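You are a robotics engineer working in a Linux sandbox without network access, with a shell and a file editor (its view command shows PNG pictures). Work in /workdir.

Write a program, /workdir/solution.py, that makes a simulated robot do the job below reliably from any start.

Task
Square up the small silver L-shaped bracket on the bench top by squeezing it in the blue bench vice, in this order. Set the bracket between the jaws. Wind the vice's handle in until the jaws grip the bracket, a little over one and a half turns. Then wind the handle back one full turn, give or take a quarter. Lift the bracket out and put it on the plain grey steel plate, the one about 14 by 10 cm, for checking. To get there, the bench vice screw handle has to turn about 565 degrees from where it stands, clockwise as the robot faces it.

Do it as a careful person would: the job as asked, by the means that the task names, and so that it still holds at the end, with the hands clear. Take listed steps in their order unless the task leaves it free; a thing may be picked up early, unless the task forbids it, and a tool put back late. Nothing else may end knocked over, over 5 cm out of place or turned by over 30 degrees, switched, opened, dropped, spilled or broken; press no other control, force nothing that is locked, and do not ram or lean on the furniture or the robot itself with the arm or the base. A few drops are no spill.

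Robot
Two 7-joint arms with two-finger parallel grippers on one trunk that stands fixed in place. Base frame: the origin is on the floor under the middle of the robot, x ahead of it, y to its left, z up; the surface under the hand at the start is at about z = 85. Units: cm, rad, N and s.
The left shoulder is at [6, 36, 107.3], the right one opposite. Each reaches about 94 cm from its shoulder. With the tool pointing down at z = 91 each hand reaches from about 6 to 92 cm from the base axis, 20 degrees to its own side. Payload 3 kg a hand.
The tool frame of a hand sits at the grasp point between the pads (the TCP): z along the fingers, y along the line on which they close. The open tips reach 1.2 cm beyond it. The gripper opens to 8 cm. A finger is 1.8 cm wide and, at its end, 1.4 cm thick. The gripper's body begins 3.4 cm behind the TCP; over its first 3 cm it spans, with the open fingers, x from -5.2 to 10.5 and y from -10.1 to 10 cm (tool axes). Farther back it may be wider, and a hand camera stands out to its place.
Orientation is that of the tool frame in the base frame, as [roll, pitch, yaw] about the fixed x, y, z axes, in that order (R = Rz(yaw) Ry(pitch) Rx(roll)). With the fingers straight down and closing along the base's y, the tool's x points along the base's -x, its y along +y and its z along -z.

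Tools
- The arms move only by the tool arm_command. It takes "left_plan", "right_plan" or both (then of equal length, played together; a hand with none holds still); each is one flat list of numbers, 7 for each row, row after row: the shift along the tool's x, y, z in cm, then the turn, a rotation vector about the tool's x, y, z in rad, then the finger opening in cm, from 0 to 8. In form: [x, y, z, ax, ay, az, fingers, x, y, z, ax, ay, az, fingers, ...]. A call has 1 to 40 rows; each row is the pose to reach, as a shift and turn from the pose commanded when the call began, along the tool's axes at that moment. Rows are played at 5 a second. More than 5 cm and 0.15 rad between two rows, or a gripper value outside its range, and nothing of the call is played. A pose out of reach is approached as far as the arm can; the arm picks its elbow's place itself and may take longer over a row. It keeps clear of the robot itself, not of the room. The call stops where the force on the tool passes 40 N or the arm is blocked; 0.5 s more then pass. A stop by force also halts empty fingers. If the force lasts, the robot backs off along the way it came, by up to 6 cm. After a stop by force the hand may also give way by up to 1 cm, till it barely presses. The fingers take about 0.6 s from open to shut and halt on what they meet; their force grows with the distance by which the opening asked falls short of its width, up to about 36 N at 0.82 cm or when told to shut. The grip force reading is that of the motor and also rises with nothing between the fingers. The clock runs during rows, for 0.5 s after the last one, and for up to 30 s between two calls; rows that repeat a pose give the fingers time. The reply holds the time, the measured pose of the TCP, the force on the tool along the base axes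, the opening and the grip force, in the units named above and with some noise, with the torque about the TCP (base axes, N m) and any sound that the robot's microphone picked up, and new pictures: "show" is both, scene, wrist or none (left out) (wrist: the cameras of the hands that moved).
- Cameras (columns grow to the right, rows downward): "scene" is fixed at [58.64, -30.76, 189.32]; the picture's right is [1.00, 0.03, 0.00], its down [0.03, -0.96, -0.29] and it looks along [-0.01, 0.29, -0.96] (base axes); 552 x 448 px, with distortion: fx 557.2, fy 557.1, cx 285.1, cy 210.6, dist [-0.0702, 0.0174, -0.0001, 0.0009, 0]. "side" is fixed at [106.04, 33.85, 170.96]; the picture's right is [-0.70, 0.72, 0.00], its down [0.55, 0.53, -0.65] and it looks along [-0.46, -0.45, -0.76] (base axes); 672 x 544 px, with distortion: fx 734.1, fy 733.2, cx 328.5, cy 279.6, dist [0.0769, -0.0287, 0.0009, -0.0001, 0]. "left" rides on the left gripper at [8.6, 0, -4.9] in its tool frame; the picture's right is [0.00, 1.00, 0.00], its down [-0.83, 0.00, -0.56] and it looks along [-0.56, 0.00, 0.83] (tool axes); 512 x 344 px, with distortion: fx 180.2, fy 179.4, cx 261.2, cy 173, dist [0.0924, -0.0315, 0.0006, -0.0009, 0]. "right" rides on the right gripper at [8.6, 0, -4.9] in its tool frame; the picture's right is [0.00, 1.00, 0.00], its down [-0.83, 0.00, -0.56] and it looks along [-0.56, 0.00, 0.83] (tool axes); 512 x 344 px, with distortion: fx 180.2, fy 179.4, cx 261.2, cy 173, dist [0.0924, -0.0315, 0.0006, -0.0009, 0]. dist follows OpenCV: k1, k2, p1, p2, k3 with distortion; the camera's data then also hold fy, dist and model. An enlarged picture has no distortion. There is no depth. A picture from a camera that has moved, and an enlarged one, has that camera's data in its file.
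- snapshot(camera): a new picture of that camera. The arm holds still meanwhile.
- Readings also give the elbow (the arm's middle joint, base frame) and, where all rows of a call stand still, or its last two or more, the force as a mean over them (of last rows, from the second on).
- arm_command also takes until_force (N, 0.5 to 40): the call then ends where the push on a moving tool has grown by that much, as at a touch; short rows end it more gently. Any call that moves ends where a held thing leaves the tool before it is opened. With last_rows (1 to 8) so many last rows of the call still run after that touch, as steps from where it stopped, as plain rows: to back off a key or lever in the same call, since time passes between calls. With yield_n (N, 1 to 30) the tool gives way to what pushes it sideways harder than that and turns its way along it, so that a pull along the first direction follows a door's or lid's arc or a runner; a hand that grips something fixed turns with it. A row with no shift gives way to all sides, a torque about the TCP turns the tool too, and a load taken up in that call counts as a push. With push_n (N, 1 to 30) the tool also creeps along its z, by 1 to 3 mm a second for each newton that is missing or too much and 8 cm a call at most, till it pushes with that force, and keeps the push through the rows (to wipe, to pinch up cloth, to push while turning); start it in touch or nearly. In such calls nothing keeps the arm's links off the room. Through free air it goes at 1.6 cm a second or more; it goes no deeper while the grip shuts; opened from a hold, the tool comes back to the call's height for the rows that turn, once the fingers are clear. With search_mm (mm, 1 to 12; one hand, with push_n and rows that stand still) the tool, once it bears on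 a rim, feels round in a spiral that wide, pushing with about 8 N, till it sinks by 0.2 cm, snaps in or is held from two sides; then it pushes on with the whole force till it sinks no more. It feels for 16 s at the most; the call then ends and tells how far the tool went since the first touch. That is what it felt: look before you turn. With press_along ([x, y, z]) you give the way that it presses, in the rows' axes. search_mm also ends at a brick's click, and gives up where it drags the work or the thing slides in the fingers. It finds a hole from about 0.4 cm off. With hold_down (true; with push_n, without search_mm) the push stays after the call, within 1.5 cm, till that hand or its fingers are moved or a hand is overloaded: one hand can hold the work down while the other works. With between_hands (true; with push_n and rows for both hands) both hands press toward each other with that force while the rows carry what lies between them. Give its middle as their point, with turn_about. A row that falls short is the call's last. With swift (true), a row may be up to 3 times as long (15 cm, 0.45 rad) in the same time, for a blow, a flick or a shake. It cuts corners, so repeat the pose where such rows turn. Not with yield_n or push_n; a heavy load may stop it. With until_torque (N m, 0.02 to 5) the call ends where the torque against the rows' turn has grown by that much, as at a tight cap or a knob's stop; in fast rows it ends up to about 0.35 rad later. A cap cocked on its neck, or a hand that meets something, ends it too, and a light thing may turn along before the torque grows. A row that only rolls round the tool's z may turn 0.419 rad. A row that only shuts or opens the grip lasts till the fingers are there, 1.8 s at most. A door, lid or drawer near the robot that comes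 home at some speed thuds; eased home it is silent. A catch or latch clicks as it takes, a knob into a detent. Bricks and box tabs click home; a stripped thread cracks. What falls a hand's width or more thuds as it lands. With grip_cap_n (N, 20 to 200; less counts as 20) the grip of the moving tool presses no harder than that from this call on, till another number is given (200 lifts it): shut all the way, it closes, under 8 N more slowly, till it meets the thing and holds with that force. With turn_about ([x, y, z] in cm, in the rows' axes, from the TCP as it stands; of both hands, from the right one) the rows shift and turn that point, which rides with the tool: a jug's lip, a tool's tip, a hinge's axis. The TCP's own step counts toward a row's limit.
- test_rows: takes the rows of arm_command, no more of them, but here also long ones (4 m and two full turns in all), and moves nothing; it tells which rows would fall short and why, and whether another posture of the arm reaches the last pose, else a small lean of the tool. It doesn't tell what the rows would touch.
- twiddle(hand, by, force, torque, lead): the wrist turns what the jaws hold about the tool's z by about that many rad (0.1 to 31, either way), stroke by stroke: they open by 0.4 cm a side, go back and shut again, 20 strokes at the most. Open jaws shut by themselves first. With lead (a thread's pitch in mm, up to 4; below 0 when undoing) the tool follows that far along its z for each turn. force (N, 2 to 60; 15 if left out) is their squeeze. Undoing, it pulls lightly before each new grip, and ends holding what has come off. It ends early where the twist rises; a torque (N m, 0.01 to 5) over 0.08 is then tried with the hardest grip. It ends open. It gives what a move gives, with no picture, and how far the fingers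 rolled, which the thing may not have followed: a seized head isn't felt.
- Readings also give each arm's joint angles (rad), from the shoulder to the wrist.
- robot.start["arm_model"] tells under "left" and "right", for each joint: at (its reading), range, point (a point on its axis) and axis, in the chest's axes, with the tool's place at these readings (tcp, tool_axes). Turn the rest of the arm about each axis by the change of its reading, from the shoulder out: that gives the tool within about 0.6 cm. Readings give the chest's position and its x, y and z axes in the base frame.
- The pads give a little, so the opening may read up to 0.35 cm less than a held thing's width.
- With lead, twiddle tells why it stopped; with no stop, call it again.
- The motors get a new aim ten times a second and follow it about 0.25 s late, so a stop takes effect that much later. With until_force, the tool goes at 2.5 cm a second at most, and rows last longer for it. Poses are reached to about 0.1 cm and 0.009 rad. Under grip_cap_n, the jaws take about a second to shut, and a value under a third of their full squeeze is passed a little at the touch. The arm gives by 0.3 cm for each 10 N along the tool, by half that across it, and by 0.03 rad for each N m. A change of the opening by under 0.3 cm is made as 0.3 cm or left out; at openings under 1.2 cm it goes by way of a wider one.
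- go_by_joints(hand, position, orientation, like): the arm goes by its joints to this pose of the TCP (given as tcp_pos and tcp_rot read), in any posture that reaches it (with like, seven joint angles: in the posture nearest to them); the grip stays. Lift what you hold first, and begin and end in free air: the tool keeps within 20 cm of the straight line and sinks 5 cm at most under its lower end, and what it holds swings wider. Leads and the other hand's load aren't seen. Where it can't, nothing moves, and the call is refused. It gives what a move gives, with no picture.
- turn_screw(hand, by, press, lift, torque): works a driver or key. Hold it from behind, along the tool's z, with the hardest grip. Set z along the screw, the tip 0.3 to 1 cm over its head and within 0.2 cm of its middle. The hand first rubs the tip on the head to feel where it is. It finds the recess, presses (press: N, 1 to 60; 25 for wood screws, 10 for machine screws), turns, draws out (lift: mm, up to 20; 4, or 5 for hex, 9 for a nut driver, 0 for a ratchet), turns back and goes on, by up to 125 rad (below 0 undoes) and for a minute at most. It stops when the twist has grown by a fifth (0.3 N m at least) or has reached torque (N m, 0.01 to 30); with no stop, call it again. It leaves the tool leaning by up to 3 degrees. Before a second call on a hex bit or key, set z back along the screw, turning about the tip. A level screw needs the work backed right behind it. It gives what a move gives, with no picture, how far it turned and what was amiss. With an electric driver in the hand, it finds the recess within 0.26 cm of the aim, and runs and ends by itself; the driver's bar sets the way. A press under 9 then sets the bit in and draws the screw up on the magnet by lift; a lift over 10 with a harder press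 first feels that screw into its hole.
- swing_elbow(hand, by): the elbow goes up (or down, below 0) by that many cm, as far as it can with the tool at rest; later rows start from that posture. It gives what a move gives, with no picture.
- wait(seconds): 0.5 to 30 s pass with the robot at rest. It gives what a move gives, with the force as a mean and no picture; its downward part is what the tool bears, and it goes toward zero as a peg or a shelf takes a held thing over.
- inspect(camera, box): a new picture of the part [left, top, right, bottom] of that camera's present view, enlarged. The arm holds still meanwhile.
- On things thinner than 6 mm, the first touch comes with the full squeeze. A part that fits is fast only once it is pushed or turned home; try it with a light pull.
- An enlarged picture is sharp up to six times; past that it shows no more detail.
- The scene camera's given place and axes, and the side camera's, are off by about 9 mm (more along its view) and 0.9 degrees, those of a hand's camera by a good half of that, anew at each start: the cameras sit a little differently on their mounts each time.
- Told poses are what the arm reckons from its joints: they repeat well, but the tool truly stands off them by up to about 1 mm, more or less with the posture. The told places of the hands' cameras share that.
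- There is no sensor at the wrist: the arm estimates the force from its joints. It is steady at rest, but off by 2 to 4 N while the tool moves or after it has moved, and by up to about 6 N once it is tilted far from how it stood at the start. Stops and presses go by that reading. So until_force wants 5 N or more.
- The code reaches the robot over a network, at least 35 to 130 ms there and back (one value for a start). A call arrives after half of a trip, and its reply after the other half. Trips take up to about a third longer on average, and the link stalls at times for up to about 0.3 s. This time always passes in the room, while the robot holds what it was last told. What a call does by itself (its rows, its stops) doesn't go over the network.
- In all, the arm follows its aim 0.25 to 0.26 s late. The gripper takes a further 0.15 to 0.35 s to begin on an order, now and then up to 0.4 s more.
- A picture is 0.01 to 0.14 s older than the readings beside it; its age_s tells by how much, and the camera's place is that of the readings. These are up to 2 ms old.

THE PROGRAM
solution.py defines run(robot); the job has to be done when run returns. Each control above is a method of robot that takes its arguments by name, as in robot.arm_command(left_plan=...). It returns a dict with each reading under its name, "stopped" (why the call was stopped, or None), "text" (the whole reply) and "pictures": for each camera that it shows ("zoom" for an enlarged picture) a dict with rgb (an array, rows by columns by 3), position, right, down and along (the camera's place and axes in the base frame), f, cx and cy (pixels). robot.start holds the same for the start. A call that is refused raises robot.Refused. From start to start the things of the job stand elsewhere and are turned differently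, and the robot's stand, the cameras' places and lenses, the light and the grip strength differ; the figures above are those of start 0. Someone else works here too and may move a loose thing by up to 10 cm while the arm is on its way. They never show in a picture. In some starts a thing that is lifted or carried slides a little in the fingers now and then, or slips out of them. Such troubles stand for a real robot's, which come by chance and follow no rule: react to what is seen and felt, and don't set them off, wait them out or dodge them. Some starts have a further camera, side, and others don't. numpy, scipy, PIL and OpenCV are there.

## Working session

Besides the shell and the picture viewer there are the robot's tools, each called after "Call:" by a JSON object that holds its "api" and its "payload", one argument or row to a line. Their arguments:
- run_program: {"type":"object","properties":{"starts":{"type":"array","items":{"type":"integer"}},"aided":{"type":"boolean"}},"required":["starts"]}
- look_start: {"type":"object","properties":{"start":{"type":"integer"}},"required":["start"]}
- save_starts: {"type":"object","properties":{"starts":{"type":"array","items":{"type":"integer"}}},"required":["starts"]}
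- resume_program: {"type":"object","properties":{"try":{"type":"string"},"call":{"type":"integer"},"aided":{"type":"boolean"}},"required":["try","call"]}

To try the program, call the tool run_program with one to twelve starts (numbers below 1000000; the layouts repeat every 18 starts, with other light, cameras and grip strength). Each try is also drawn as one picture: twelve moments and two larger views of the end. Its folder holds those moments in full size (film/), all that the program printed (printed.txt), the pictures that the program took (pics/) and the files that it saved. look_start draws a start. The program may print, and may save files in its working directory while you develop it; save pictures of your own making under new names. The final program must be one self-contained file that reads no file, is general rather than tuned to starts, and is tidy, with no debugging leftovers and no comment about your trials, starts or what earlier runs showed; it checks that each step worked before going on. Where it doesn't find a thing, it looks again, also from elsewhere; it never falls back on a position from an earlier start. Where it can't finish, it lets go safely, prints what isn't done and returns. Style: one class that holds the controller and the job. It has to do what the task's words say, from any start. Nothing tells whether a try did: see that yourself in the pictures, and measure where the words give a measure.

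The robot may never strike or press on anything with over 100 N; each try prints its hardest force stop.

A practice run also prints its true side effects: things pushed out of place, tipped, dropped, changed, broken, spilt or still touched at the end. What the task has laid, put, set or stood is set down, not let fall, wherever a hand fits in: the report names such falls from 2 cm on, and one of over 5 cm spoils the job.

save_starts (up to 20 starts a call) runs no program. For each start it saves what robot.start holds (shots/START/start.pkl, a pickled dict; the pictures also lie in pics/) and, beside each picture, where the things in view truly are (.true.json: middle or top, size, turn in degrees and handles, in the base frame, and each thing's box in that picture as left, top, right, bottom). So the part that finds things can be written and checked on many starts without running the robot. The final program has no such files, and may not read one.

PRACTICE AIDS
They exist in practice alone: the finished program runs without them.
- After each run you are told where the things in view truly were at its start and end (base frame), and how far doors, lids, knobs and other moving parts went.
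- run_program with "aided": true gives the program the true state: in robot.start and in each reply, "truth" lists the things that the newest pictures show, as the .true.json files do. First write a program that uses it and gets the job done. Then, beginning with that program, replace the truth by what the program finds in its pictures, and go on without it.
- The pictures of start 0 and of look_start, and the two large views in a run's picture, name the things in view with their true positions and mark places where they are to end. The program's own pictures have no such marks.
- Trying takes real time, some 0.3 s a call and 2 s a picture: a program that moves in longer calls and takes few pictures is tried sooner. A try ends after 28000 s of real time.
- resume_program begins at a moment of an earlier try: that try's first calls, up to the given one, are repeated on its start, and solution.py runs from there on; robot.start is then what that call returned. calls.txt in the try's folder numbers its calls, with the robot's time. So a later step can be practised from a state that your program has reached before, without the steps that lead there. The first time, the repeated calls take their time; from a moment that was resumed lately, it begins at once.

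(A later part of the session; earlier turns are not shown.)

```bash
cd /workdir; ls; ls runs; ls runs/008_start1; wc -l src/*.py; cat runs/008_start1/log.txt | cut -c1-220 | head -150
```

```text
B.npy
D6.pkl
base.py
cal.py
dev.py
dl.npy
geo.py
hook.py
mk.sh
mont.py
pics
runs
shots
solution.py
src
start0
summ.py
t1.py
t10.py
t11.py
t2.py
t3.py
t4.py
t5.py
t6.py
t7.py
t8.py
t9.py
v
vw.py
002_start0
003_start0
004_start0
005_start0
005_start2
005_start5
006_start0
006_start1
006_start10
006_start11
006_start2
006_start3
006_start4
006_start5
006_start6
006_start7
006_start8
006_start9
007_start0
008_start1
calls.txt
film
film.png
log.txt
pics
printed.txt
solution.py
views.pkl
  101 src/a_geo.py
   93 src/b_model.py
  168 src/c_vis.py
  101 src/d_search.py
   26 src/e_arm.py
  565 src/f_job.py
 1054 total
> survey
    c2 t2 r n7 [53.99, -37.04, 116.0] F [-1.0, 1.3, 1.4] gap 8.0 [ 0.  -0.3 -0.   2.1 -0.   1.3 -0. ] 
    c4 t4 l n6 [57.99, 21.98, 112.98] F [0.0, 0.6, 0.4] gap 8.0 [ 0.1  0.1  0.2  1.8 -0.   1.5  0. ] 
    TRUE rough bracket ([85.0, -11.0, 87.0], 90.0, 0)
    TRUE bench vice screw handle (-0.0, [[52.8, 10.0, 100.0]])
    TRUE bright steel plate ([84.0, -26.0, 85.6], -180.0)
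    c7 t7 l n11 [62.01, 22.01, 112.04] F [-0.4, -0.2, 1.2] gap 8.0 [ 0.1  0.1  0.2  1.9 -0.   1.2 -1. ] 
    c10 t10 l n12 [66.01, 14.01, 110.0] F [0.9, 0.8, 0.8] gap 8.0 [ 0.2  0.2  0.3  1.7 -0.4  1.2 -1.5] 
    c13 t13 l n13 [69.96, 14.03, 109.93] F [0.0, -1.1, 1.4] gap 8.0 [ 0.   0.4  0.4  1.5 -0.2  1.3 -2.7] 
    c16 t16 l n7 [72.05, 14.02, 110.05] F [-0.3, 0.8, 1.2] gap 8.0 [ 0.   0.2  0.3  1.9 -0.5  0.5 -2.4] 
    c19 t18 l n11 [53.96, 36.96, 115.99] F [0.7, 0.6, 1.2] gap 8.0 [-0.2 -0.3  0.1  2.1  0.   1.3 -3.2] 
    c21 t20 r n7 [57.98, -22.0, 112.99] F [-0.7, -0.1, 2.1] gap 8.0 [ 0.2  0.1  0.1  1.8 -0.   1.5  0. ] 
    c24 t23 r n11 [62.04, -22.01, 112.07] F [-0.2, 1.5, 2.2] gap 8.0 [ 0.1  0.1  0.1  1.9 -0.   1.2 -1. ] 
    c27 t27 r n13 [66.02, -14.0, 109.95] F [-0.7, 0.6, 0.6] gap 8.0 [ 0.2  0.2  0.2  1.7 -0.4  1.2 -1.6] 
    c30 t30 r n13 [70.0, -14.01, 109.94] F [-1.3, 0.3, 1.4] gap 8.0 [ 0.   0.4  0.4  1.5 -0.1  1.3 -2.7] 
    c33 t32 r n7 [72.0, -14.01, 110.1] F [-1.0, 1.5, 1.2] gap 8.0 [ 0.1  0.2  0.3  1.9 -0.5  0.5 -2.4] 
    polish vice 4 [6, 4, 11, 9] 0.42 [82.02  9.95 84.96] [0.  0.  0.1]
< measure_vice [82.    9.93 84.97] [ 0.  0. -0.] cpu0
< measure_crank (np.float64(-80.0), 0.0, 0.0) cpu3
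> find_plate
    polish pl 0 [12] 0.00 None
    polish pl 4 [12] 0.70 [ 83.83 -25.98  84.96] [   0.     0.  -179.9]
< survey (np.float64(84.96337140486952), [array([ 0.1 ,  0.35, -0.51]), array([-0.47,  0.03, -1.28])]) cpu15
> bring vice
> find_bracket
    c36 t48 r n4 [74.96, -15.32, 108.39] F [-1.0, 1.0, 0.4] gap 8.0 [ 0.   0.3  0.3  1.8 -0.4  0.5 -2.6] 
    polish br 1 [13] 0.68 [ 84.83 -11.06  86.96] [0.  0.  0.7]
    polish br 1 [13] 0.67 [ 84.83 -11.07  86.96] [0.  0.  0.6]
    polish br 1 [13] 0.67 [ 84.83 -11.07  86.96] [0.  0.  0.2]
    polish br 1 [13] 0.65 [ 84.8  -11.06  86.96] [0.  0.  1.3]
    polish br 1 [13] 0.20 [ 85.43 -10.93  86.96] [  0.    0.  163.3]
    polish br 1 [13] 0.25 [ 78.11 -23.99  88.16] [ 0.   0.  -0.1]
    polish br 1 [13] 0.24 [ 85.85 -11.03  86.96] [  0.    0.  179.8]
    polish br 1 [13] 0.16 [ 80.24 -22.56  88.16] [  0.    0.  -85.5]
> examine 
    c39 t56 r n6 [74.11, -13.35, 97.47] F [0.7, 1.9, 1.7] gap 8.0 [ 0.1  0.5  0.2  1.9 -0.6  0.3 -2.5] 
    c41 t57 r n4 [79.78, -11.52, 96.41] F [-0.2, -0.1, 1.0] gap 8.0 [ 0.1  0.6  0.2  1.6 -0.6  0.4 -2.5] 
    polish br 1 [15, 14] 0.64 [ 84.83 -11.05  86.89] [-0.2 -0.2 -0. ]
< examine (np.True_, '[ 84.83 -11.05  86.89] [ 0.  0. -0.]') cpu1
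> pick vice
< choose ('right', np.int64(41), '[79.65  9.78 97.22] [ 0.  0. -0.]', True) cpu0
    c44 t60 r n9 [83.36, -11.04, 92.28] F [0.2, 1.7, 2.0] gap 8.0 [ 0.2  0.8  0.2  1.4 -0.6  0.5 -2.4] 
    polish br 1 [16] 0.66 [ 84.82 -11.06  86.92] [0. 0. 0.]
    c47 t64 r n12g [83.32, -11.09, 87.73] F [-0.9, 0.9, 0.8] gap 8.0 [ 0.2  0.9  0.1  1.4 -0.6  0.4 -2.4] 
    polish br 1 [17] 0.68 [ 84.8  -11.08  86.85] [0.  0.  0.2]
    c49 t66 r n3 [83.32, -11.08, 87.75] F [-0.5, 1.0, 0.9] gap 6.01 [ 0.2  0.9  0.1  1.4 -0.6  0.4 -2.4] 
    TRUE rough bracket ([85.0, -11.1, 87.0], 90.0, 0)
    polish br 1 [18] 0.66 [ 84.74 -11.14  86.78] [ 0.1 -0.   0.1]
< pick [0.76 0.07 1.54] [179.8 -29.5   0.1] cpu1
> put vice
< choose ('right', np.int64(0), '[79.65  9.78 97.22] [ 0.  0. -0.]', True) cpu0
    c52 t72 r n23 [78.24, 9.89, 100.53] F [-0.1, 1.5, -0.2] gap 6.01 [ 0.5  0.9  0.2  1.  -0.6  0.9 -2.3] 
> check_hold
    TRUE rough bracket ([79.9, 9.9, 99.8], 90.0, 1)
    polish br 1 [19] 0.63 [79.79  9.81 99.73] [-0.4 -0.   0.2]
    polish br 1 [19] 0.63 [79.72  9.82 99.57] [-0.1 -0.2  0.2]
< check_hold [0.76 0.07 1.54] [179.8 -29.5   0.1] cpu0
< measure_vice [81.97  9.93 84.97] [ 0.   0.  -0.1] cpu0
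< choose ('right', np.int64(0), '[79.62  9.79 97.22] [ 0.   0.  -0.1]', True) cpu0
    c54 t73 r n3 [78.17, 9.89, 100.56] F [-0.6, 2.2, -0.4] gap 6.01 [ 0.5  0.9  0.2  1.  -0.6  0.9 -2.3] 
    c56 t76 r n14g [78.18, 9.91, 98.06] F [-0.8, 1.5, 2.3] gap 6.01 [ 0.5  0.9  0.2  1.  -0.6  0.8 -2.2] stopped in row 13 (right hand): the force on the tool changed by as much as was asked; the commanded pose now 
    c57 t78 r n3 [78.18, 9.92, 98.06] F [-0.2, 1.6, 1.7] gap 8.0 [ 0.5  0.9  0.2  1.  -0.6  0.8 -2.2] 
    c59 t80 r n6 [78.22, 9.89, 103.03] F [-0.3, 2.2, -0.3] gap 8.0 [ 0.5  0.9  0.2  0.9 -0.6  0.9 -2.3] 
> find_bracket
> examine 
    c61 t83 r n11 [69.74, 4.9, 107.68] F [1.1, 1.2, 1.4] gap 8.0 [ 0.3  0.4  0.4  1.6 -0.5  0.6 -2.6] 
    TRUE rough bracket ([79.9, 9.9, 97.3], 90.0, 0)
    c63 t84 r n4 [74.88, 8.07, 106.67] F [0.8, 0.9, 1.0] gap 8.0 [ 0.3  0.7  0.4  1.3 -0.5  0.7 -2.6] 
    polish br 1 [21, 20] 0.78 [79.71  9.81 97.24] [-0.5  0.4  0. ]
< examine (np.True_, '[79.71  9.81 97.24] [0. 0. 0.]') cpu1
< arrived True cpu0
> wind 625
    c66 t89 r n17 [54.09, -36.98, 116.11] F [-1.7, 3.0, 1.7] gap 8.0 [-0.3 -0.3  0.2  2.1  0.1  1.3 -3.6] 
< measure_vice [82.03  9.94 84.97] [0. 0. 0.] cpu0
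    c68 t96 l n29 [52.27, 15.33, 102.43] F [1.1, 2.0, 1.2] gap 8.0 [-0.6 -0.3  1.   2.5  0.2  0.5  0.3] 
< measure_crank (np.float64(72.5), np.float64(-80.0), 0.0) cpu0
    c71 t101 l n19g [52.37, 10.62, 99.94] F [1.1, 0.0, 2.7] gap 8.0 [-0.7 -0.2  1.3  2.5  0.1  0.5  0.5] 
    c73 t102 l n6g [52.34, 10.66, 99.91] F [1.2, 0.7, 1.0] gap 8.0 [-0.3 -0.1  0.8  2.5  0.9  0.3 -0.2] 
    c74 t104 l n3 [52.35, 10.63, 100.03] F [0.7, -1.0, 4.0] gap 2.15 [-0.3 -0.1  0.8  2.5  0.9  0.3 -0.2] 
    c76 t107 l n11g [52.37, 6.26, 98.53] F [3.5, 3.1, 4.2] gap 2.16 [-1.2 -0.4  1.8  2.2 -0.2  0.8  0.7] 
    c77 t109 l n3 [52.37, 6.25, 98.52] F [0.3, 2.2, 1.2] gap 4.56 [-1.2 -0.4  1.8  2.2 -0.2  0.8  0.7] 
    c79 t112 l n10g [52.27, 6.31, 98.43] F [0.2, 0.9, 0.7] gap 4.56 [-1.   0.2  1.5  2.5  0.1  0.1  0.5] 
    c80 t114 l n3 [52.27, 6.23, 98.5] F [0.7, -1.3, 1.7] gap 2.15 [-1.   0.2  1.5  2.5  0.1  0.1  0.5] 
    c82 t117 l n11g [52.31, 4.51, 94.36] F [-2.0, 1.3, 6.1] gap 2.13 [-0.   0.3  0.8  2.1 -1.   1.1  1.3] 
    c83 t119 l n3 [52.31, 4.51, 94.35] F [0.4, 1.0, 1.9] gap 4.62 [-0.   0.3  0.8  2.1 -1.   1.1  1.3] 
    c85 t122 l n10g [52.39, 4.37, 94.24] F [0.3, 0.8, 2.1] gap 4.62 [-0.5  0.3  1.   2.5 -0.6  0.   1.1] 
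    c86 t123 l n3 [52.35, 4.45, 94.2] F [0.3, 1.5, 1.6] gap 2.11 [-0.5  0.3  1.   2.5 -0.6  0.   1.1] 
    c88 t126 l n11g [52.36, 6.6, 90.16] F [0.8, 3.4, 1.8] gap 2.12 [ 0.   0.4  0.7  2.2 -1.   1.   1.3] 
    c89 t127 l n3 [52.33, 6.43, 90.24] F [1.3, 1.0, 0.5] gap 4.62 [ 0.   0.4  0.7  2.2 -1.   1.   1.3] 
    c91 t130 l n10g [52.33, 6.64, 90.07] F [-0.6, 0.8, 0.6] gap 4.62 [-0.3  0.4  0.7  2.4 -1.  -0.1  1.4] 
    c92 t132 l n3 [52.32, 6.64, 90.07] F [-0.3, 1.5, 1.0] gap 2.15 [-0.3  0.4  0.7  2.4 -1.  -0.1  1.4] 
    c94 t134 l n11g [52.32, 11.09, 89.06] F [0.0, 2.1, 1.9] gap 2.15 [-0.1  0.3  0.7  2.3 -1.1  0.9  1.3] 
    c95 t136 l n3 [52.32, 11.11, 89.15] F [0.3, 0.3, 1.1] gap 4.65 [-0.1  0.3  0.7  2.3 -1.   0.9  1.3] 
    c97 t139 l n10g [52.37, 11.04, 89.13] F [1.2, 0.5, 1.4] gap 4.65 [-0.4  0.3  0.6  2.5 -1.  -0.2  1.3] 
    c98 t141 l n3 [52.37, 11.05, 89.11] F [-0.3, 2.3, 1.9] gap 2.12 [-0.4  0.3  0.6  2.5 -1.  -0.2  1.3] 
    c100 t143 l n11g [52.37, 14.79, 91.76] F [5.0, -3.5, -5.7] gap 2.12 [-0.3  0.2  0.8  2.3 -1.   0.9  1.2] 
    c101 t146 l n3 [52.37, 14.79, 91.77] F [0.7, 0.6, 0.1] gap 4.62 [-0.3  0.2  0.8  2.3 -1.   0.9  1.2] 
    c103 t149 l n10g [52.27, 14.73, 91.94] F [1.5, 1.8, -0.1] gap 4.62 [-0.9  0.3  1.2  2.6 -0.4 -0.1  0.7] 
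    c104 t150 l n3 [52.27, 14.83, 91.85] F [0.5, 4.0, 0.7] gap 2.12 [-0.9  0.3  1.2  2.6 -0.4 -0.1  0.7] 
    c106 t153 l n11g [52.3, 15.18, 96.4] F [-2.6, 5.9, -0.3] gap 2.13 [-0.7  0.1  1.3  2.4 -0.9  0.9  1.1] 
    c107 t155 l n3 [52.3, 15.18, 96.4] F [0.7, 1.2, -0.5] gap 4.63 [-0.7  0.1  1.3  2.4 -0.9  0.9  1.1] 
    c109 t158 l n10g [52.32, 14.92, 96.4] F [0.3, 0.5, 0.8] gap 4.63 [-0.2 -0.1  0.7  2.5  1.1  0.3 -0.5] 
    c110 t159 l n3 [52.35, 15.05, 96.4] F [1.0, 3.3, 1.8] gap 2.15 [-0.2 -0.1  0.7  2.6  1.1  0.3 -0.4] 
    c112 t162 l n11g [52.34, 11.88, 99.59] F [0.3, 4.1, -1.4] gap 2.15 [-0.7  0.1  1.4  2.3 -0.8  1.   1.1] 
    c113 t164 l n3 [52.34, 11.88, 99.59] F [0.5, 0.2, 0.5] gap 4.64 [-0.7  0.1  1.4  2.3 -0.8  1.   1.1] 
    c115 t167 l n10g [52.34, 11.65, 99.7] F [-0.5, 0.1, 1.4] gap 4.64 [-0.1 -0.1  0.6  2.5  1.   0.3 -0.2] 
    c116 t168 l n3 [52.34, 11.67, 99.71] F [-0.4, 0.7, 1.0] gap 2.13 [-0.1 -0.1  0.6  2.5  1.   0.3 -0.2] 
    c118 t171 l n11g [52.35, 7.53, 99.37] F [-1.8, 6.8, 5.4] gap 2.11 [-0.3  0.2  1.1  2.2 -0.9  1.1  1.2] 
    c119 t173 l n3 [52.35, 7.53, 99.37] F [0.6, 1.2, 1.3] gap 4.62 [-0.3  0.2  1.1  2.2 -0.9  1.1  1.2] 
    c121 t176 l n10g [52.25, 7.23, 99.27] F [0.3, 0.8, 2.1] gap 4.62 [-0.3 -0.   0.9  2.5  0.9  0.2 -0.1] 
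    c122 t178 l n3 [52.25, 7.24, 99.22] F [-0.7, 2.3, 0.9] gap 2.12 [-0.3 -0.   0.9  2.5  0.9  0.2 -0.1] 
    c124 t180 l n11g [52.28, 4.72, 95.93] F [-8.3, 7.3, 4.2] gap 2.15 [-0.1  0.3  0.9  2.1 -0.9  1.1  1.3] 
    c125 t183 l n3 [52.28, 4.72, 95.93] F [0.9, 1.0, 0.1] gap 4.65 [-0.1  0.3  0.9  2.1 -0.9  1.1  1.3] 
    c127 t185 l n10g [52.41, 4.44, 95.89] F [0.5, -0.3, 0.7] gap 4.65 [-0.7  0.3  1.1  2.5 -0.5  0.1  1. ] 
    c128 t187 l n3 [52.41, 4.64, 95.79] F [-0.1, 4.6, 1.4] gap 2.13 [-0.7  0.3  1.1  2.5 -0.5  0.1  1. ] 
    c130 t195 l n36g [52.43, 5.39, 91.48] F [0.8, 3.6, 3.3] gap 2.12 [ 0.   0.4  0.7  2.1 -1.   1.   1.3] 
    c131 t197 l n3 [52.43, 5.4, 91.48] F [-0.3, -1.1, 2.3] gap 4.62 [ 0.   0.4  0.7  2.1 -1.   1.   1.3] 
    c133 t199 l n10g [52.21, 5.14, 91.45] F [1.2, 1.4, 1.1] gap 4.62 [-0.3  0.3  0.7  2.4 -0.9 -0.1  1.3] 
    c134 t201 l n3 [52.23, 5.16, 91.46] F [0.1, 0.2, 1.2] gap 2.11 [-0.3  0.3  0.7  2.4 -0.9 -0.1  1.3] 
    c136 t209 l n36g [52.23, 9.28, 88.81] F [-2.0, -3.0, 1.2] gap 2.11 [-0.   0.3  0.7  2.2 -1.   0.9  1.3] 
    c137 t210 l n3 [52.28, 9.28, 88.94] F [1.4, 0.5, 1.3] gap 4.6 [-0.   0.3  0.7  2.2 -1.   0.9  1.3] 
    c139 t213 l n10g [52.3, 9.36, 89.03] F [0.7, 0.1, 3.0] gap 4.6 [-0.3  0.4  0.6  2.5 -1.1 -0.1  1.4] 
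    c140 t215 l n3 [52.3, 9.35, 89.05] F [1.0, -0.3, 3.0] gap 2.15 [-0.3  0.4  0.6  2.5 -1.1 -0.1  1.4] 
    c142 t217 l n9g [52.3, 10.46, 89.0] F [-2.3, 2.9, 1.6] gap 2.16 [-0.3  0.3  0.7  2.5 -1.   0.1  1.3] 
< wind (False, np.float64(625.4879771932526)) cpu1
> wind 0
    c143 t219 l n3 [52.3, 10.47, 89.0] F [0.5, -0.5, 1.1] gap 4.56 [-0.3  0.3  0.7  2.5 -1.   0.1  1.3] 
    c145 t221 l n8g [52.39, 10.34, 89.02] F [0.9, 0.2, 0.8] gap 4.56 [-0.   0.3  0.7  2.2 -1.   0.9  1.3] 
    c146 t223 l n3 [52.4, 10.33, 89.02] F [1.7, -1.2, 0.5] gap 2.13 [-0.   0.3  0.7  2.2 -1.   0.9  1.3] 
    c148 t226 l n11g [52.41, 6.11, 90.63] F [2.2, 0.5, 2.3] gap 2.15 [-0.3  0.4  0.7  2.4 -1.  -0.1  1.3] 
    c149 t228 l n3 [52.42, 6.11, 90.63] F [0.9, 1.4, 0.2] gap 4.64 [-0.3  0.4  0.7  2.4 -1.  -0.1  1.3] 
    c151 t230 l n10g [52.25, 6.04, 90.53] F [1.4, 0.6, 0.1] gap 4.64 [ 0.1  0.4  0.7  2.2 -1.   1.   1.3] 
    c152 t232 l n3 [52.25, 6.14, 90.57] F [1.9, 3.3, 2.2] gap 2.15 [ 0.1  0.4  0.7  2.2 -1.   1.   1.3] 
    c154 t235 l n11g [52.29, 4.48, 94.78] F [0.1, 4.2, -2.9] gap 2.15 [-0.5  0.3  1.   2.5 -0.5  0.   1. ] 
    c155 t236 l n3 [52.36, 4.39, 94.89] F [1.1, 0.7, -0.8] gap 4.64 [-0.6  0.3  1.   2.5 -0.5  0.   1. ] 
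    c157 t239 l n10g [52.25, 4.43, 94.75] F [1.2, 1.4, 0.8] gap 4.64 [-0.   0.3  0.8  2.1 -0.9  1.1  1.3] 
    c158 t241 l n3 [52.27, 4.54, 94.7] F [0.2, 4.0, 0.5] gap 2.11 [-0.   0.3  0.8  2.1 -0.9  1.1  1.3] 
    c160 t244 l n11g [52.29, 6.48, 98.73] F [-1.7, -0.6, -6.6] gap 2.13 [-0.4  0.   1.   2.5  0.8  0.2 -0. ] 
    c161 t246 l n3 [52.29, 6.48, 98.73] F [0.4, -0.5, 0.2] gap 4.62 [-0.4  0.   1.   2.5  0.8  0.2 -0. ] 
    c163 t248 l n10g [52.41, 6.55, 98.95] F [0.9, 0.4, 0.3] gap 4.62 [-0.2  0.2  1.   2.1 -0.9  1.1  1.2] 
    c164 t250 l n3 [52.41, 6.52, 98.96] F [1.3, -1.7, 1.5] gap 2.15 [-0.2  0.2  1.   2.1 -0.9  1.1  1.2] 
    c166 t253 l n11g [52.41, 10.77, 100.11] F [3.4, -3.6, 6.6] gap 2.15 [-0.1 -0.1  0.6  2.5  0.9  0.3 -0.2] 
    c167 t255 l n3 [52.41, 10.77, 100.11] F [0.2, -0.1, 1.3] gap 4.64 [-0.1 -0.1  0.6  2.5  0.9  0.3 -0.2] 
    c169 t257 l n10g [52.27, 10.94, 99.63] F [0.3, 1.0, 0.6] gap 4.64 [-0.4  0.1  1.1  2.3 -0.8  1.   1.1] 
    c170 t259 l n3 [52.23, 10.98, 99.65] F [-1.6, 1.5, 1.9] gap 2.11 [-0.4  0.1  1.1  2.3 -0.8  1.   1.1] 
    c172 t262 l n11g [52.24, 14.4, 97.4] F [-1.6, -5.3, 2.0] gap 2.11 [-0.  -0.1  0.5  2.6  1.1  0.3 -0.4] 
    c173 t264 l n3 [52.24, 14.4, 97.4] F [0.4, 0.0, 0.4] gap 4.62 [-0.  -0.1  0.5  2.6  1.1  0.2 -0.4] 
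    c175 t267 l n10g [52.39, 14.72, 97.43] F [0.9, 0.6, 0.6] gap 4.62 [-0.4  0.   0.9  2.3 -0.8  0.9  1. ] 
    c176 t268 l n3 [52.37, 14.65, 97.38] F [1.5, -0.6, 1.3] gap 2.13 [-0.4  0.   0.9  2.3 -0.8  0.9  1. ] 
    c178 t271 l n11g [52.39, 15.25, 92.98] F [0.2, -0.1, 4.4] gap 2.15 [-0.4  0.1  0.9  2.5  1.3  0.1 -0.6] 
```

```bash
cd /workdir; cat src/f_job.py
```

```text
class BracketJob:
    """The controller of both arms, what it knows of the bench, and the job. A setback raises RuntimeError."""

    STROKE, KNOB_LEAN, TIGHT_FORCE = 50, 20, 14

    def __init__(self, robot):
        self.robot, self.state = robot, robot.start
        self.shoulders, self.cameras, self.surveyed = {}, {}, {}
        self.mounts = {hand: np.eye(4) for hand in SIDES}
        self.openings = {hand: 8. for hand in SIDES}
        for hand in SIDES:
            self.shoulders[hand] = np.add(robot.start['chest position'], robot.start['arm_model'][hand]['point'][0])
            view = self.view_of(hand, robot.start['pictures'][hand])
            self.cameras[hand] = Record(frame=np.linalg.inv(self.tool(hand)) @ view.told, lens=view.lens,
                                        size=np.array(view.rgb.shape[1::-1]))
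            self.surveyed[hand] = [view]
        self.hand = None
        self.bench = 85.
        self.bare = np.zeros(MAP_SHAPE, bool)
        self.vice = self.plate = self.bracket = self.held = None
        self.vice_shape = vice_solid()
        self.crank, self.wound = 0., 0.
        self.mistrust = {hand: np.zeros(len(GRASPS)) for hand in SIDES}

    # ------------------------------------------------------------ the job

    def run(self):
        steps = [('find the vice and the plate', self.survey),
                 ('set the bracket between the jaws and wind them shut on it', self.squeeze),
                 ('wind the handle back one turn', self.slacken),
                 ('put the bracket on the plate', lambda: self.bring('plate'))]
        try:
            while steps:
                steps[0][1]()
                steps.pop(0)
        except (RuntimeError, self.robot.Refused) as setback:
            print(f'Gave up: {setback}. Not done: {"; ".join(name for name, _ in steps)}.')
        else:
            print('The bracket was squeezed in the vice and lies on the plate.')
        try:
            self.let_go()
            self.use(None)
        except (RuntimeError, self.robot.Refused) as setback:
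            print(f'Not done: draw the hand back ({setback}).')

    def squeeze(self):
        """Seats the bracket and winds in till the jaws grip it; a grip at the wrong turn starts it over."""
        for _ in range(3):
            self.bring('vice')
            if self.wind(GRIP_ANGLE + 60) and self.wound > GRIP_ANGLE - 35:
                return
            print(f'The jaws did not grip as they should at {self.wound:.0f} degrees; opening them again.')
            self.wind(0)
            self.leave_knob()
        raise RuntimeError('the jaws do not grip the bracket')

    def slacken(self):
        goal = self.wound - 360
        for _ in range(3):
            self.wind(goal)
            self.leave_knob()
            if abs(self.wound - goal) < 30:
                return
        raise RuntimeError('the handle does not go back a turn')

    def bring(self, place):
        """Carries the bracket to 'vice' or 'plate', by way of the bench if need be, till it is seen set down there."""
        set_down = False
        for _ in range(12):
            try:
                self.find_bracket()
                if set_down and self.arrived(place):
                    return
                set_down = False
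                self.pick(place)
                self.put(place)
                set_down = True
            except RuntimeError as setback:
                print(f'On the way to the {place}: {setback}; trying again.')
                self.let_go()
        raise RuntimeError(f'the bracket does not get to the {place}')

    def arrived(self, place):
        if self.bracket[2, 2] < np.cos(np.radians(7)):
            return False
        if place == 'vice':
            local = np.linalg.inv(self.vice) @ self.bracket
            off = abs(local[:3, 3] - (-JAW_GAP / 2, 0, SEAT_TOP + 2))
            return (off < (.6, .7, .5)).all() and abs(local[0, 0]) > np.cos(np.radians(8))
        self.find_plate()
        points = apply(np.linalg.inv(self.plate) @ self.bracket, BRACKET.edges)
        return (abs(points[:, :2]) < PLATE.boxes[0, 1, :2]).all() and abs(points[:, 2].min() - PLATE_TOP) < .5

    # ------------------------------------------------------------ moving

    def tool(self, hand=None):
        hand = hand or self.hand
        return pose(self.state[f'{hand}_tcp_pos'], Rotation.from_euler('xyz', self.state[f'{hand}_tcp_rot']).as_matrix())

    def gap(self):
        return self.state[f'{self.hand}_finger_gap']

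    def bearing(self, hand, points):
        way = points - self.shoulders[hand]
        return np.degrees(np.arctan2(way[..., 1], way[..., 0]))

    def middle_yaw(self, hand, tools):
        """The yaw at which the wrist stands in the middle of its travel."""
        return self.bearing(hand, tools[..., :3, 3]) + 134 * SIDES[hand]

    def spare_reach(self, hand, tools):
        way = tools[..., :3, 3] - WRIST_BEHIND * tools[..., :3, 2] - self.shoulders[hand]
        along = (way * tools[..., :3, 2]).sum(-1)
        return ARM_LENGTH - np.hypot(along, np.sqrt((way * way).sum(-1) - along ** 2) - WRIST_ASIDE)

    def clearance(self, tools, heights, held=None):
        """How high the hand, with the bracket if it holds it, stands over all that is under it."""
        points = apply(tools, HAND_POINTS if held is None else np.r_[HAND_POINTS, apply(held, BRACKET.edges[:80])])
        return (points[..., 2] - height_at(heights, points)).min(1)

    def route(self, start, goal, step):
        """Poses from the start to the goal in steps that a row may take, yawing the way that the wrist can."""
        ends = np.array([start, goal])
        yaws = nearest_turn(yaw_of(ends), self.middle_yaw(self.hand, ends))
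        first, last = np.c_[ends[:, :3, 3], lean_of(ends), yaws]
        turn = np.linalg.norm((last - first)[3:6]) + abs(last - first)[6]
        count = int(max(np.linalg.norm((last - first)[:3]) / step, turn / 7.5)) + 1
        return [nudge(way[:6]) @ spin(Z, way[6]) @ FINGERS_DOWN for way in np.linspace(first, last, count + 1)[1:]]

    def play(self, poses, touch=None):
        """Takes the tool through the poses; with touch (N), tells whether a push of that much ended it."""
        for first in range(0, len(poses), 40):
            steps = np.linalg.inv(self.tool()) @ np.array(poses[first:first + 40])
            rows = np.c_[steps[:, :3, 3], Rotation.from_matrix(steps[:, :3, :3]).as_rotvec(),
                         np.full(len(steps), self.openings[self.hand])]
            plan = {f'{self.hand}_plan': rows.ravel().tolist()}
            if len(poses) > 4 and 'fall short' in self.robot.test_rows(**plan)['text']:
                raise RuntimeError('the arm cannot go that way')
            self.state = self.robot.arm_command(**plan, **({'until_force': touch} if touch else {}))
            stopped = self.state['stopped']
            if stopped and 'left the tool' in stopped:
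                raise RuntimeError('it slipped out of the fingers')
            if stopped and not touch:
                raise RuntimeError('the arm met something')
            if stopped:
                return True
        if np.greater(apart(self.tool(), poses[-1]), (.8, 4)).any():
            raise RuntimeError('the arm did not get there')
        return False

    def move(self, *goals, step=3.5, touch=None):
        poses = [self.tool()]
        for goal in goals:
            poses += self.route(poses[-1], goal, step) + [goal]
        return self.play(poses[1:] + poses[-1:], touch)

    def fingers(self, opening):
        self.openings[self.hand] = opening
        self.play([self.tool()] * 3)

    def rise(self, height):
        self.move(pose(height * Z) @ self.tool(), step=1.5)

    def travel(self, goal):
        """Goes to the pose, over whatever stands in between."""
        start, heights = self.tool(), self.heights(bracket=self.held is None)
        margin, step = (3., 3.5) if self.held is None else (2., 2.)

        def lack(first, last):
            return margin - self.clearance(np.array([first] + self.route(first, last, 1)), heights, self.held).min()
        if lack(start, goal) <= 0:
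            self.move(goal, step=step)
        else:
            ends = [pose((max(start[2, 3], goal[2, 3]) - end[2, 3]) * Z) @ end for end in (start, goal)]
            self.move(*(pose(max(lack(*ends), 0) * Z) @ np.array(ends)), goal, step=step)

    def use(self, hand):
        """Makes this the working hand, and draws the other one back to its own side."""
        if self.hand not in (hand, None):
            rest = np.array([54, 37 * SIDES[self.hand], self.bench + 31])
            self.travel(leaning(rest, 0, yaw_of(self.tool())))
        self.hand = hand

    def let_go(self):
        """Sets down what is still between the fingers, opens them and draws back."""
        if self.hand is None:
            return
        if self.held is not None:
            self.state = self.robot.wait(seconds=1)
            if self.gap() > .4:
                lowest = pose((self.bench + 2 - self.tool()[2, 3]) * Z) @ self.tool()
                try:
                    self.move(lowest, step=.4, touch=6)
                except RuntimeError as setback:
                    print(f'While setting it down: {setback}.')
            self.bracket, self.held = self.tool() @ self.held, None
            self.bracket[2, 3] = height_at(self.heights(), self.bracket[:3, 3]) + 2
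        self.fingers(8.)
        self.rise(np.clip(3.5 - self.clearance(self.tool()[None], self.heights(bracket=True))[0], 0, 10))

    # ------------------------------------------------------------ what stands on the bench

    def fixtures(self):
        known = ((self.vice, self.vice_shape), (self.plate, PLATE))
        return [(frame, shape.boxes) for frame, shape in known if frame is not None]

    def knob(self, further=0.):
        return knob_frame(self.vice, self.crank + self.wound + further)

    def heights(self, clutter=3., bracket=False):
        """The map of heights; bench that was never seen bare counts as clutter of that height."""
        heights = (self.bench + clutter * ~self.bare).astype(np.float32)
        things = self.fixtures()
        if self.vice is not None and clutter:
            things += [(self.vice, SWIVEL_BOXES), (self.knob(), CRANK.boxes)]
        if bracket and self.bracket is not None:
            things.append((self.bracket, BRACKET.boxes))
        for frame, boxes in things:
            for box in boxes:
                cells, top = cover(frame, box)
                heights[cells] = np.maximum(heights[cells], top)
        return heights

    def explain(self, frame, boxes, rim):
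        """Notes that the bench is hidden there by a known thing, and not by clutter."""
        for box in boxes:
            self.bare |= cover(frame, box, rim)[0]

    def note_bare(self, view):
        cells = np.c_[MAP_CORNER + MAP_CELL * lattice(*map(np.arange, MAP_SHAPE)), np.full(self.bare.size, self.bench)]
        green = cv2.morphologyEx(view.colours['green'].astype(np.uint8), cv2.MORPH_CLOSE, np.ones((3, 3)))
        self.bare |= (sample(green, project(view, cells)) > .99).reshape(MAP_SHAPE)

    # ------------------------------------------------------------ looking

    def view_of(self, hand, picture):
        return make_view(picture, self.tool(hand), self.state[f'{hand}_finger_gap'], self.mounts[hand])

    def snap(self, point=None, width=None):
        """A picture by the working hand: all of its view, or enlarged to so many cm around a point."""
        if point is None:
            return self.view_of(self.hand, self.robot.snapshot(camera=self.hand)['pictures'][self.hand])
        camera = self.cameras[self.hand]
        aim = Record(eye=self.tool() @ camera.frame @ self.mounts[self.hand], lens=camera.lens)
        half = camera.size / 2 * np.clip(width * pixel_size(aim, point) / camera.size[0], .2, .98)
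        middle = np.clip(project(aim, point), half, camera.size - half)
        box = np.r_[middle - half, middle + half].round().astype(int).tolist()
        return self.view_of(self.hand, self.robot.inspect(camera=self.hand, box=box)['pictures']['zoom'])

    def hover(self, point, height, back=0., hand=None):
        """Brings a hand's camera that high over the point and that far back from it, or as near to there as it can."""
        heights, choices = self.heights(bracket=self.held is None), []
        for name in [self.hand] if self.held is not None else [hand] if hand else SIDES:
            bearing = self.bearing(name, point)
            tool = leaning(point + height * Z, 30, bearing + 12 * SIDES[name])
            tool[:3, 3] -= tool[:3, :3] @ self.cameras[name].frame[:3, 3]
            retreats = lattice(np.arange(0, 40, 1.5), [0], np.arange(0, 20, 1.5))
            tools = pose((retreats + back * X) * (-1, 0, 1) @ spin(Z, bearing)[:3, :3].T) @ tool
            fine = (self.spare_reach(name, tools) > 2) & (self.clearance(tools, heights, self.held) > 3)
            costs = np.where(fine, retreats.sum(1), np.inf) + 6 * (name != self.hand)
            choices.append((costs.min(), name, tools[costs.argmin()]))
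        cost, name, tool = min(choices, key=lambda choice: choice[0])
        if np.isinf(cost):
            raise RuntimeError('there is no place to look from')
        self.use(name)
        self.travel(tool)

    def lookouts(self, first=None):
        """Wide pictures from over the first point, and then from over every part of the bench."""
        points = [np.array([x, y, self.bench]) for x, y in ((80, -15), (90, -30), (65, -25), (80, 20), (62, 10), (92, 0))]
        for point in points if first is None else [first * (1, 1, 0) + self.bench * Z] + points:
            self.hover(point, 32)
            view = self.snap()
            self.note_bare(view)
            yield view

    def survey(self):
        """Turns each hand about over the bench, calibrates its camera from those views, and finds vice and plate."""
        self.use('right')
        for hand, side in SIDES.items():
            self.use(hand)
            for x, y, height, lean, yaw in ((58, 22, 28, 12, 165), (62, 22, 27, 0, 110), (66, 14, 25, 20, 55),
                                            (70, 14, 25, 0, 0), (72, 14, 25, 35, 0)):
                self.move(leaning((x, y * side, self.bench + height), lean, yaw * side))
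                self.surveyed[hand].append(self.snap())
        for guess in self.bench + np.array([0, -4, 4, -8, 8]):
            mounts, level, agreed = calibrate(list(self.surveyed.values()), guess)
            if min(agreed) > 150:
                break
        else:
            raise RuntimeError('the cameras cannot be calibrated')
        self.mounts, self.bench = dict(zip(SIDES, mounts)), level
        for views in self.surveyed.values():
            for view in views:
                self.note_bare(view)
        self.find_vice()
        self.find_plate()

    def find_vice(self):
        surveyed = sum(self.surveyed.values(), [])
        others = [views[k] for views in self.surveyed.values() for k in (-1, -3)]
        for view in chain(others[::2], self.lookouts()):
            views = [view] + [other for other in others if other is not view]
            guesses = search(self.vice_shape, UPRIGHT, views, view.eye[:3, 3], 30, self.heights(0), size=4, count=4)
            score, frame = polish(self.vice_shape, guesses, views, (1, 1, 0, 0, 0, 4), size=3)
            if score > .36:
                self.vice = frame
                self.measure_vice(surveyed)
                self.explain(self.vice, self.vice_shape.boxes, 1.5)
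                self.crank = self.measure_crank(surveyed, 180)
                return
        raise RuntimeError('the vice is not to be seen')

    def measure_vice(self, views):
        blockers = [] if self.bracket is None else [(self.bracket, BRACKET.boxes)]
        self.vice = fit(self.vice_shape, self.vice, views, (.5, .5, .3, 0, 0, 1), (.4, .25, .2), blockers)

    def measure_crank(self, views, span):
        """How far, within the span, the pictures show the crank from where it is believed to stand."""
        angles = np.arange(-span, span, span / 36)
        scores = [likeness(CRANK, self.knob(angle)[None], views, .2, self.fixtures(), 2)[0] for angle in angles]
        return angles[np.argmax(scores)]

    def find_plate(self):
        """Finds the plate in a picture from where the hand is, or else looks for it."""
        known, self.plate = self.plate, None
        for view in chain([self.snap()], self.lookouts(None if known is None else known[:3, 3])):
            blockers = self.fixtures() + ([] if self.bracket is None else [(self.bracket_now(), BRACKET.boxes)])
            score, frame = polish(PLATE, [] if known is None else [known], [view], (.3, .3, 0, 0, 0, 2), blockers, 2)
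            if score < .55:
                guesses = search(PLATE, UPRIGHT[:18], [view], view.eye[:3, 3], 30, self.heights(0), blockers, 2, 4)
                score, frame = polish(PLATE, guesses, [view], (.6, .6, 0, 0, 0, 4), blockers, 2)
            if score > .5:
                self.plate = frame
                self.explain(frame, PLATE.boxes, 1.5)
                return
        self.plate = known
        raise RuntimeError('the plate is not to be seen')

    def bracket_now(self):
        return self.bracket if self.held is None else self.tool() @ self.held

    def find_bracket(self):
        """Looks closely where the bracket should be; failing that, looks for it all over the bench."""
        last = None if self.bracket is None else self.bracket[:3, 3]
        if last is not None and self.examine(self.bracket):
            return
        for round_, view in enumerate(self.lookouts(last)):
            stances = UPRIGHT + (TUMBLED[::2] if round_ else [])
            guesses = search(BRACKET, stances, [view], view.eye[:3, 3], 24, self.heights(0), self.fixtures())
            rated = sorted((polish(BRACKET, [guess], [view], (.3, .3, 0, 0, 0, 4), self.fixtures()) for guess in guesses),
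                           key=lambda entry: -entry[0])
            tried = []
            for score, guess in rated:
                if score > .2 and len(tried) < 2 and all(apart(guess, other)[0] > 6 for other in tried):
                    tried.append(guess)
                    if self.examine(guess):
                        return
        raise RuntimeError('the bracket is not to be seen')

    def examine(self, guess):
        """Measures the bracket from close by, near the guess and in any stance; tells whether it is there."""
        point, blockers = guess[:3, 3], self.fixtures()
        self.hover(point, 19, 6)
        views = [self.snap(point, 26)]
        self.hover(point, 18, hand=self.hand)
        views.insert(0, self.snap(point, 26))
        guesses = [guess]
        for stances in ([], UPRIGHT, TUMBLED):
            if stances:
                guesses += search(BRACKET, stances, views, point, 10, self.heights(0), blockers)
            score, frame = polish(BRACKET, guesses, views, (.3, .3, .3, 5, 5, 5), blockers)
            if score > .6:
                break
            guesses = [frame]
        if score > .45:
            self.bracket = levelled(frame)
            self.explain(self.bracket, BRACKET.boxes, 1.2)
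        return score > .45

    # ------------------------------------------------------------ carrying the bracket

    def strain(self, hand, tools, heights):
        """How awkward each tool pose is for the arm; infinite if it is out of reach or the hand has no room."""
        shape, tools = tools.shape[:-2], tools.reshape(-1, 4, 4)
        spare, lean = self.spare_reach(hand, tools), np.linalg.norm(lean_of(tools), axis=1)
        twist = nearest_turn(yaw_of(tools) - self.middle_yaw(hand, tools), 0) * SIDES[hand]
        fine = (spare > .5) & (lean < 62) & (abs(twist) < 146) & (abs(tools[:, 2, 1]) < .65)
        fine[fine] = self.clearance(tools[fine], heights) > .05
        cost = ((lean - 25) / 30) ** 2 + .6 * np.maximum(2.5 - spare, 0) + abs(twist + 120) / 120
        return np.where(fine, cost, np.inf).reshape(shape)

    def places(self, place):
        """The poses in which the bracket may rest in the 'vice', on the 'plate' or on the bare 'bench'."""
        if place == 'vice':
            poses = self.vice @ pose((-JAW_GAP / 2, -.15, SEAT_TOP + 2)) @ np.array(UPRIGHT[::18])
        elif place == 'plate':
            poses = self.plate @ pose((PLATE_TOP + 2) * Z) @ np.array(UPRIGHT[::3])
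        else:
            free = (self.heights() < self.bench + .1).astype(np.uint8)
            room = cv2.distanceTransform(free, cv2.DIST_L2, 5) * MAP_CELL
            spots = lattice(np.arange(55, 88, 3.), np.arange(-36, 37, 3.), [self.bench + 2])
            poses = (pose(spots[height_at(room, spots) > 7])[:, None] @ np.array(UPRIGHT[::3])).reshape(-1, 4, 4)
        return np.r_[poses, poses @ SWAP_LEGS]

    def detours(self, place, heights):
        """Poses on the bench, and how awkward it is to take the bracket on from each of them to its place."""
        poses = self.places('bench')
        onward = np.full(len(poses), 20.)
        for hand in SIDES:
            last = self.strain(hand, self.places(place)[:, None] @ GRASPS, heights).min(0) + self.grasp_costs(hand)
            usable = np.isfinite(last)
            costs = self.strain(hand, poses[:, None] @ GRASPS[usable], heights) + last[usable]
            onward = np.minimum(onward, costs.min(1, initial=np.inf))
        return poses, onward

    def grasp_costs(self, hand):
        return 1.5 * (GRASP_WIDTHS < 2) + self.mistrust[hand]

    def choose(self, place, options):
        """Of the (hand, grasps, costs) given, the best hand, grasp and pose to set the bracket down in, and whether
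        that is its place."""
        heights = self.heights()
        for direct in (True, False):
            poses, onward = (self.places(place), np.zeros(1)) if direct else self.detours(place, heights)
            choices = []
            for hand, grasps, costs in options:
                usable = np.flatnonzero(np.isfinite(costs))
                total = self.strain(hand, poses[:, None] @ grasps[usable], heights) + costs[usable] + onward[:, None]
                if np.isfinite(total).any():
                    row, column = np.unravel_index(total.argmin(), total.shape)
                    choices.append((total.min(), hand, usable[column], poses[row]))
            if choices and (not direct or min(choice[0] for choice in choices) < 9):
                return *min(choices, key=lambda choice: choice[0])[1:], direct
        raise RuntimeError('no hand can carry the bracket from where it is')

    def sight_bracket(self, expected, freedom):
        """The bracket's pose in a picture from where the hand is; it has to be near the pose expected."""
        view = self.snap(expected[:3, 3], 17)
        score, frame = polish(BRACKET, [expected], [view], freedom, self.fixtures())
        if score < .42:
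            raise RuntimeError('the bracket is not where it was')
        return frame, score, view

    def pick(self, place):
        heights = self.heights()
        hand, index, _, _ = self.choose(place, [
            (hand, GRASPS, self.strain(hand, self.bracket @ GRASPS, heights) + self.grasp_costs(hand)) for hand in SIDES])
        grasp = GRASPS[index]
        alike = (GRASPS[:, :3, :3] * grasp[:3, :3]).sum((1, 2)) > 2.97
        across = (self.bracket @ grasp)[:3, 1]
        above = pose(4.5 * unit(Z - across * across[2]))
        self.use(hand)
        self.mistrust[hand][alike] += 1
        self.travel(above @ self.bracket @ grasp)
        self.bracket = self.sight_bracket(self.bracket, (.3, .3, .2, 0, 0, 2))[0]
        if self.move(above @ self.bracket @ grasp, self.bracket @ grasp, step=.6, touch=8):
            self.rise(3)
            raise RuntimeError('the fingers touched something')
        self.bracket = self.sight_bracket(self.bracket, (.2, .2, .1, 0, 0, 1))[0]
        self.held = np.linalg.inv(self.tool()) @ self.bracket
        self.fingers(0.)
        if abs(self.gap() - GRASP_WIDTHS[index]) > .4:
            raise RuntimeError('the fingers did not close on the bracket')
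        self.mistrust[hand][alike] -= 1
        self.held[1, 3] = np.linalg.inv(grasp)[1, 3]
        self.held = np.linalg.inv(self.tool()) @ self.sight_bracket(self.bracket_now(), (.1, .1, .1, 0, 0, 2))[0]

    def check_hold(self):
        """Looks at how the bracket sits in the fingers, and returns that picture."""
        expected = self.bracket_now()
        frame, score, view = self.sight_bracket(expected, (.5, .5, .5, 7, 7, 7))
        if score > polish(BRACKET, [expected], [view], (.03, .03, .03, .3, .3, .3), self.fixtures())[0] + .05:
            self.held = np.linalg.inv(self.tool()) @ frame
        self.bracket = self.bracket_now()
        return view

    def put(self, place):
        """Carries the held bracket over its place, lines it up there by eye, and lowers it till it rests."""
        def aim():
            grasp = np.linalg.inv(self.held)
            _, _, goal, direct = self.choose(place, [(self.hand, grasp[None], np.zeros(1))])
            return goal @ grasp, direct
        over = pose(2.4 * Z)
        goal, direct = aim()
        for _ in range(5):
            self.travel(over @ goal)
            view = self.check_hold()
            if direct and place == 'vice':
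                self.measure_vice([view])
            elif direct:
                self.find_plate()
            goal, direct = aim()
            if np.greater(apart(over @ goal, self.tool()), (1, 4)).any():
                continue
            self.move(over @ goal, step=.5)
            for _ in range(2):
                self.move(pose(-.6 * Z) @ goal, step=.25, touch=6)
                if self.tool()[2, 3] < goal[2, 3] + .45:
                    self.bracket, self.held = goal @ self.held, None
                    self.fingers(8.)
                    self.rise(5)
                    return
            self.move(over @ goal, step=.5)
        raise RuntimeError('the bracket does not settle in its place')

    # ------------------------------------------------------------ the handle

    def knob_grip(self, roll, further=0.):
        """The tool's pose on the knob, rolled about it from above, with the camera away from the vice."""
        place = pose(self.knob(further)[:3, 3], self.vice[:3, :3])
        return place @ spin(X, roll) @ spin(Y, -self.KNOB_LEAN) @ spin(Z, 180) @ FINGERS_DOWN

    def take_knob(self, roll):
        """Grips the knob, or grips it anew, with the hand rolled by that much."""
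        for _ in range(3):
            if self.hand and apart(self.tool(), self.knob())[0] < 1:
                self.fingers(4.6)
            else:
                self.use('left' if self.knob()[1, 3] > 0 else 'right')
                self.measure_vice(self.surveyed[self.hand])
                self.travel(pose(7 * Z) @ self.knob_grip(0))
                self.sight_knob()
                if self.move(pose(4 * Z) @ self.knob_grip(0), self.knob_grip(0), step=.6, touch=10):
                    self.leave_knob()
                    continue
            if not self.move(self.knob_grip(roll), touch=15):
                self.fingers(0.)
                if abs(self.gap() - KNOB_WIDTH) < .45:
                    return
            self.leave_knob()
        raise RuntimeError('the fingers do not get hold of the handle')

    def leave_knob(self):
        self.fingers(8.)
        self.move(self.knob_grip(0), pose(7 * Z) @ self.knob_grip(0), step=1.5)
        self.sight_knob()

    def sight_knob(self):
        error = self.measure_crank([self.snap(apply(self.vice, SCREW_AXIS + 3 * X), 28)], 90)
        if abs(error) > 6:
            self.wound += error

    def wind(self, goal):
        """Turns the handle, stroke by stroke, till it is wound in by the goal; tells whether it went tight before."""
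        sense, stops = np.sign(goal - self.wound), 0
        while sense * (goal - self.wound) > 3:
            self.take_knob(-sense * self.STROKE / 2)
            sweep = min(self.STROKE, abs(goal - self.wound))
            closing = sense > 0 and self.wound + sweep > GRIP_ANGLE - 15
            angles = sense * np.linspace(0, sweep, int(sweep / (1.4 if closing else 5)) + 2)[1:]
            tight = self.play([self.knob_grip(angle - sense * self.STROKE / 2, angle) for angle in angles],
                              self.TIGHT_FORCE + 8 * (sense < 0))
            _, y, z = apply(np.linalg.inv(self.vice), self.tool()[:3, 3]) - SCREW_AXIS
            self.wound = nearest_turn(np.degrees(np.arctan2(-y, z)) - self.crank, self.wound)
            self.vice_shape = vice_solid(min(self.wound, GRIP_ANGLE))
            stops = stops + 1 if tight else 0
            if stops > 2 or tight and sense > 0 and self.wound > GRIP_ANGLE:
                return True
        return False


def run(robot):
    BracketJob(robot).run()
```

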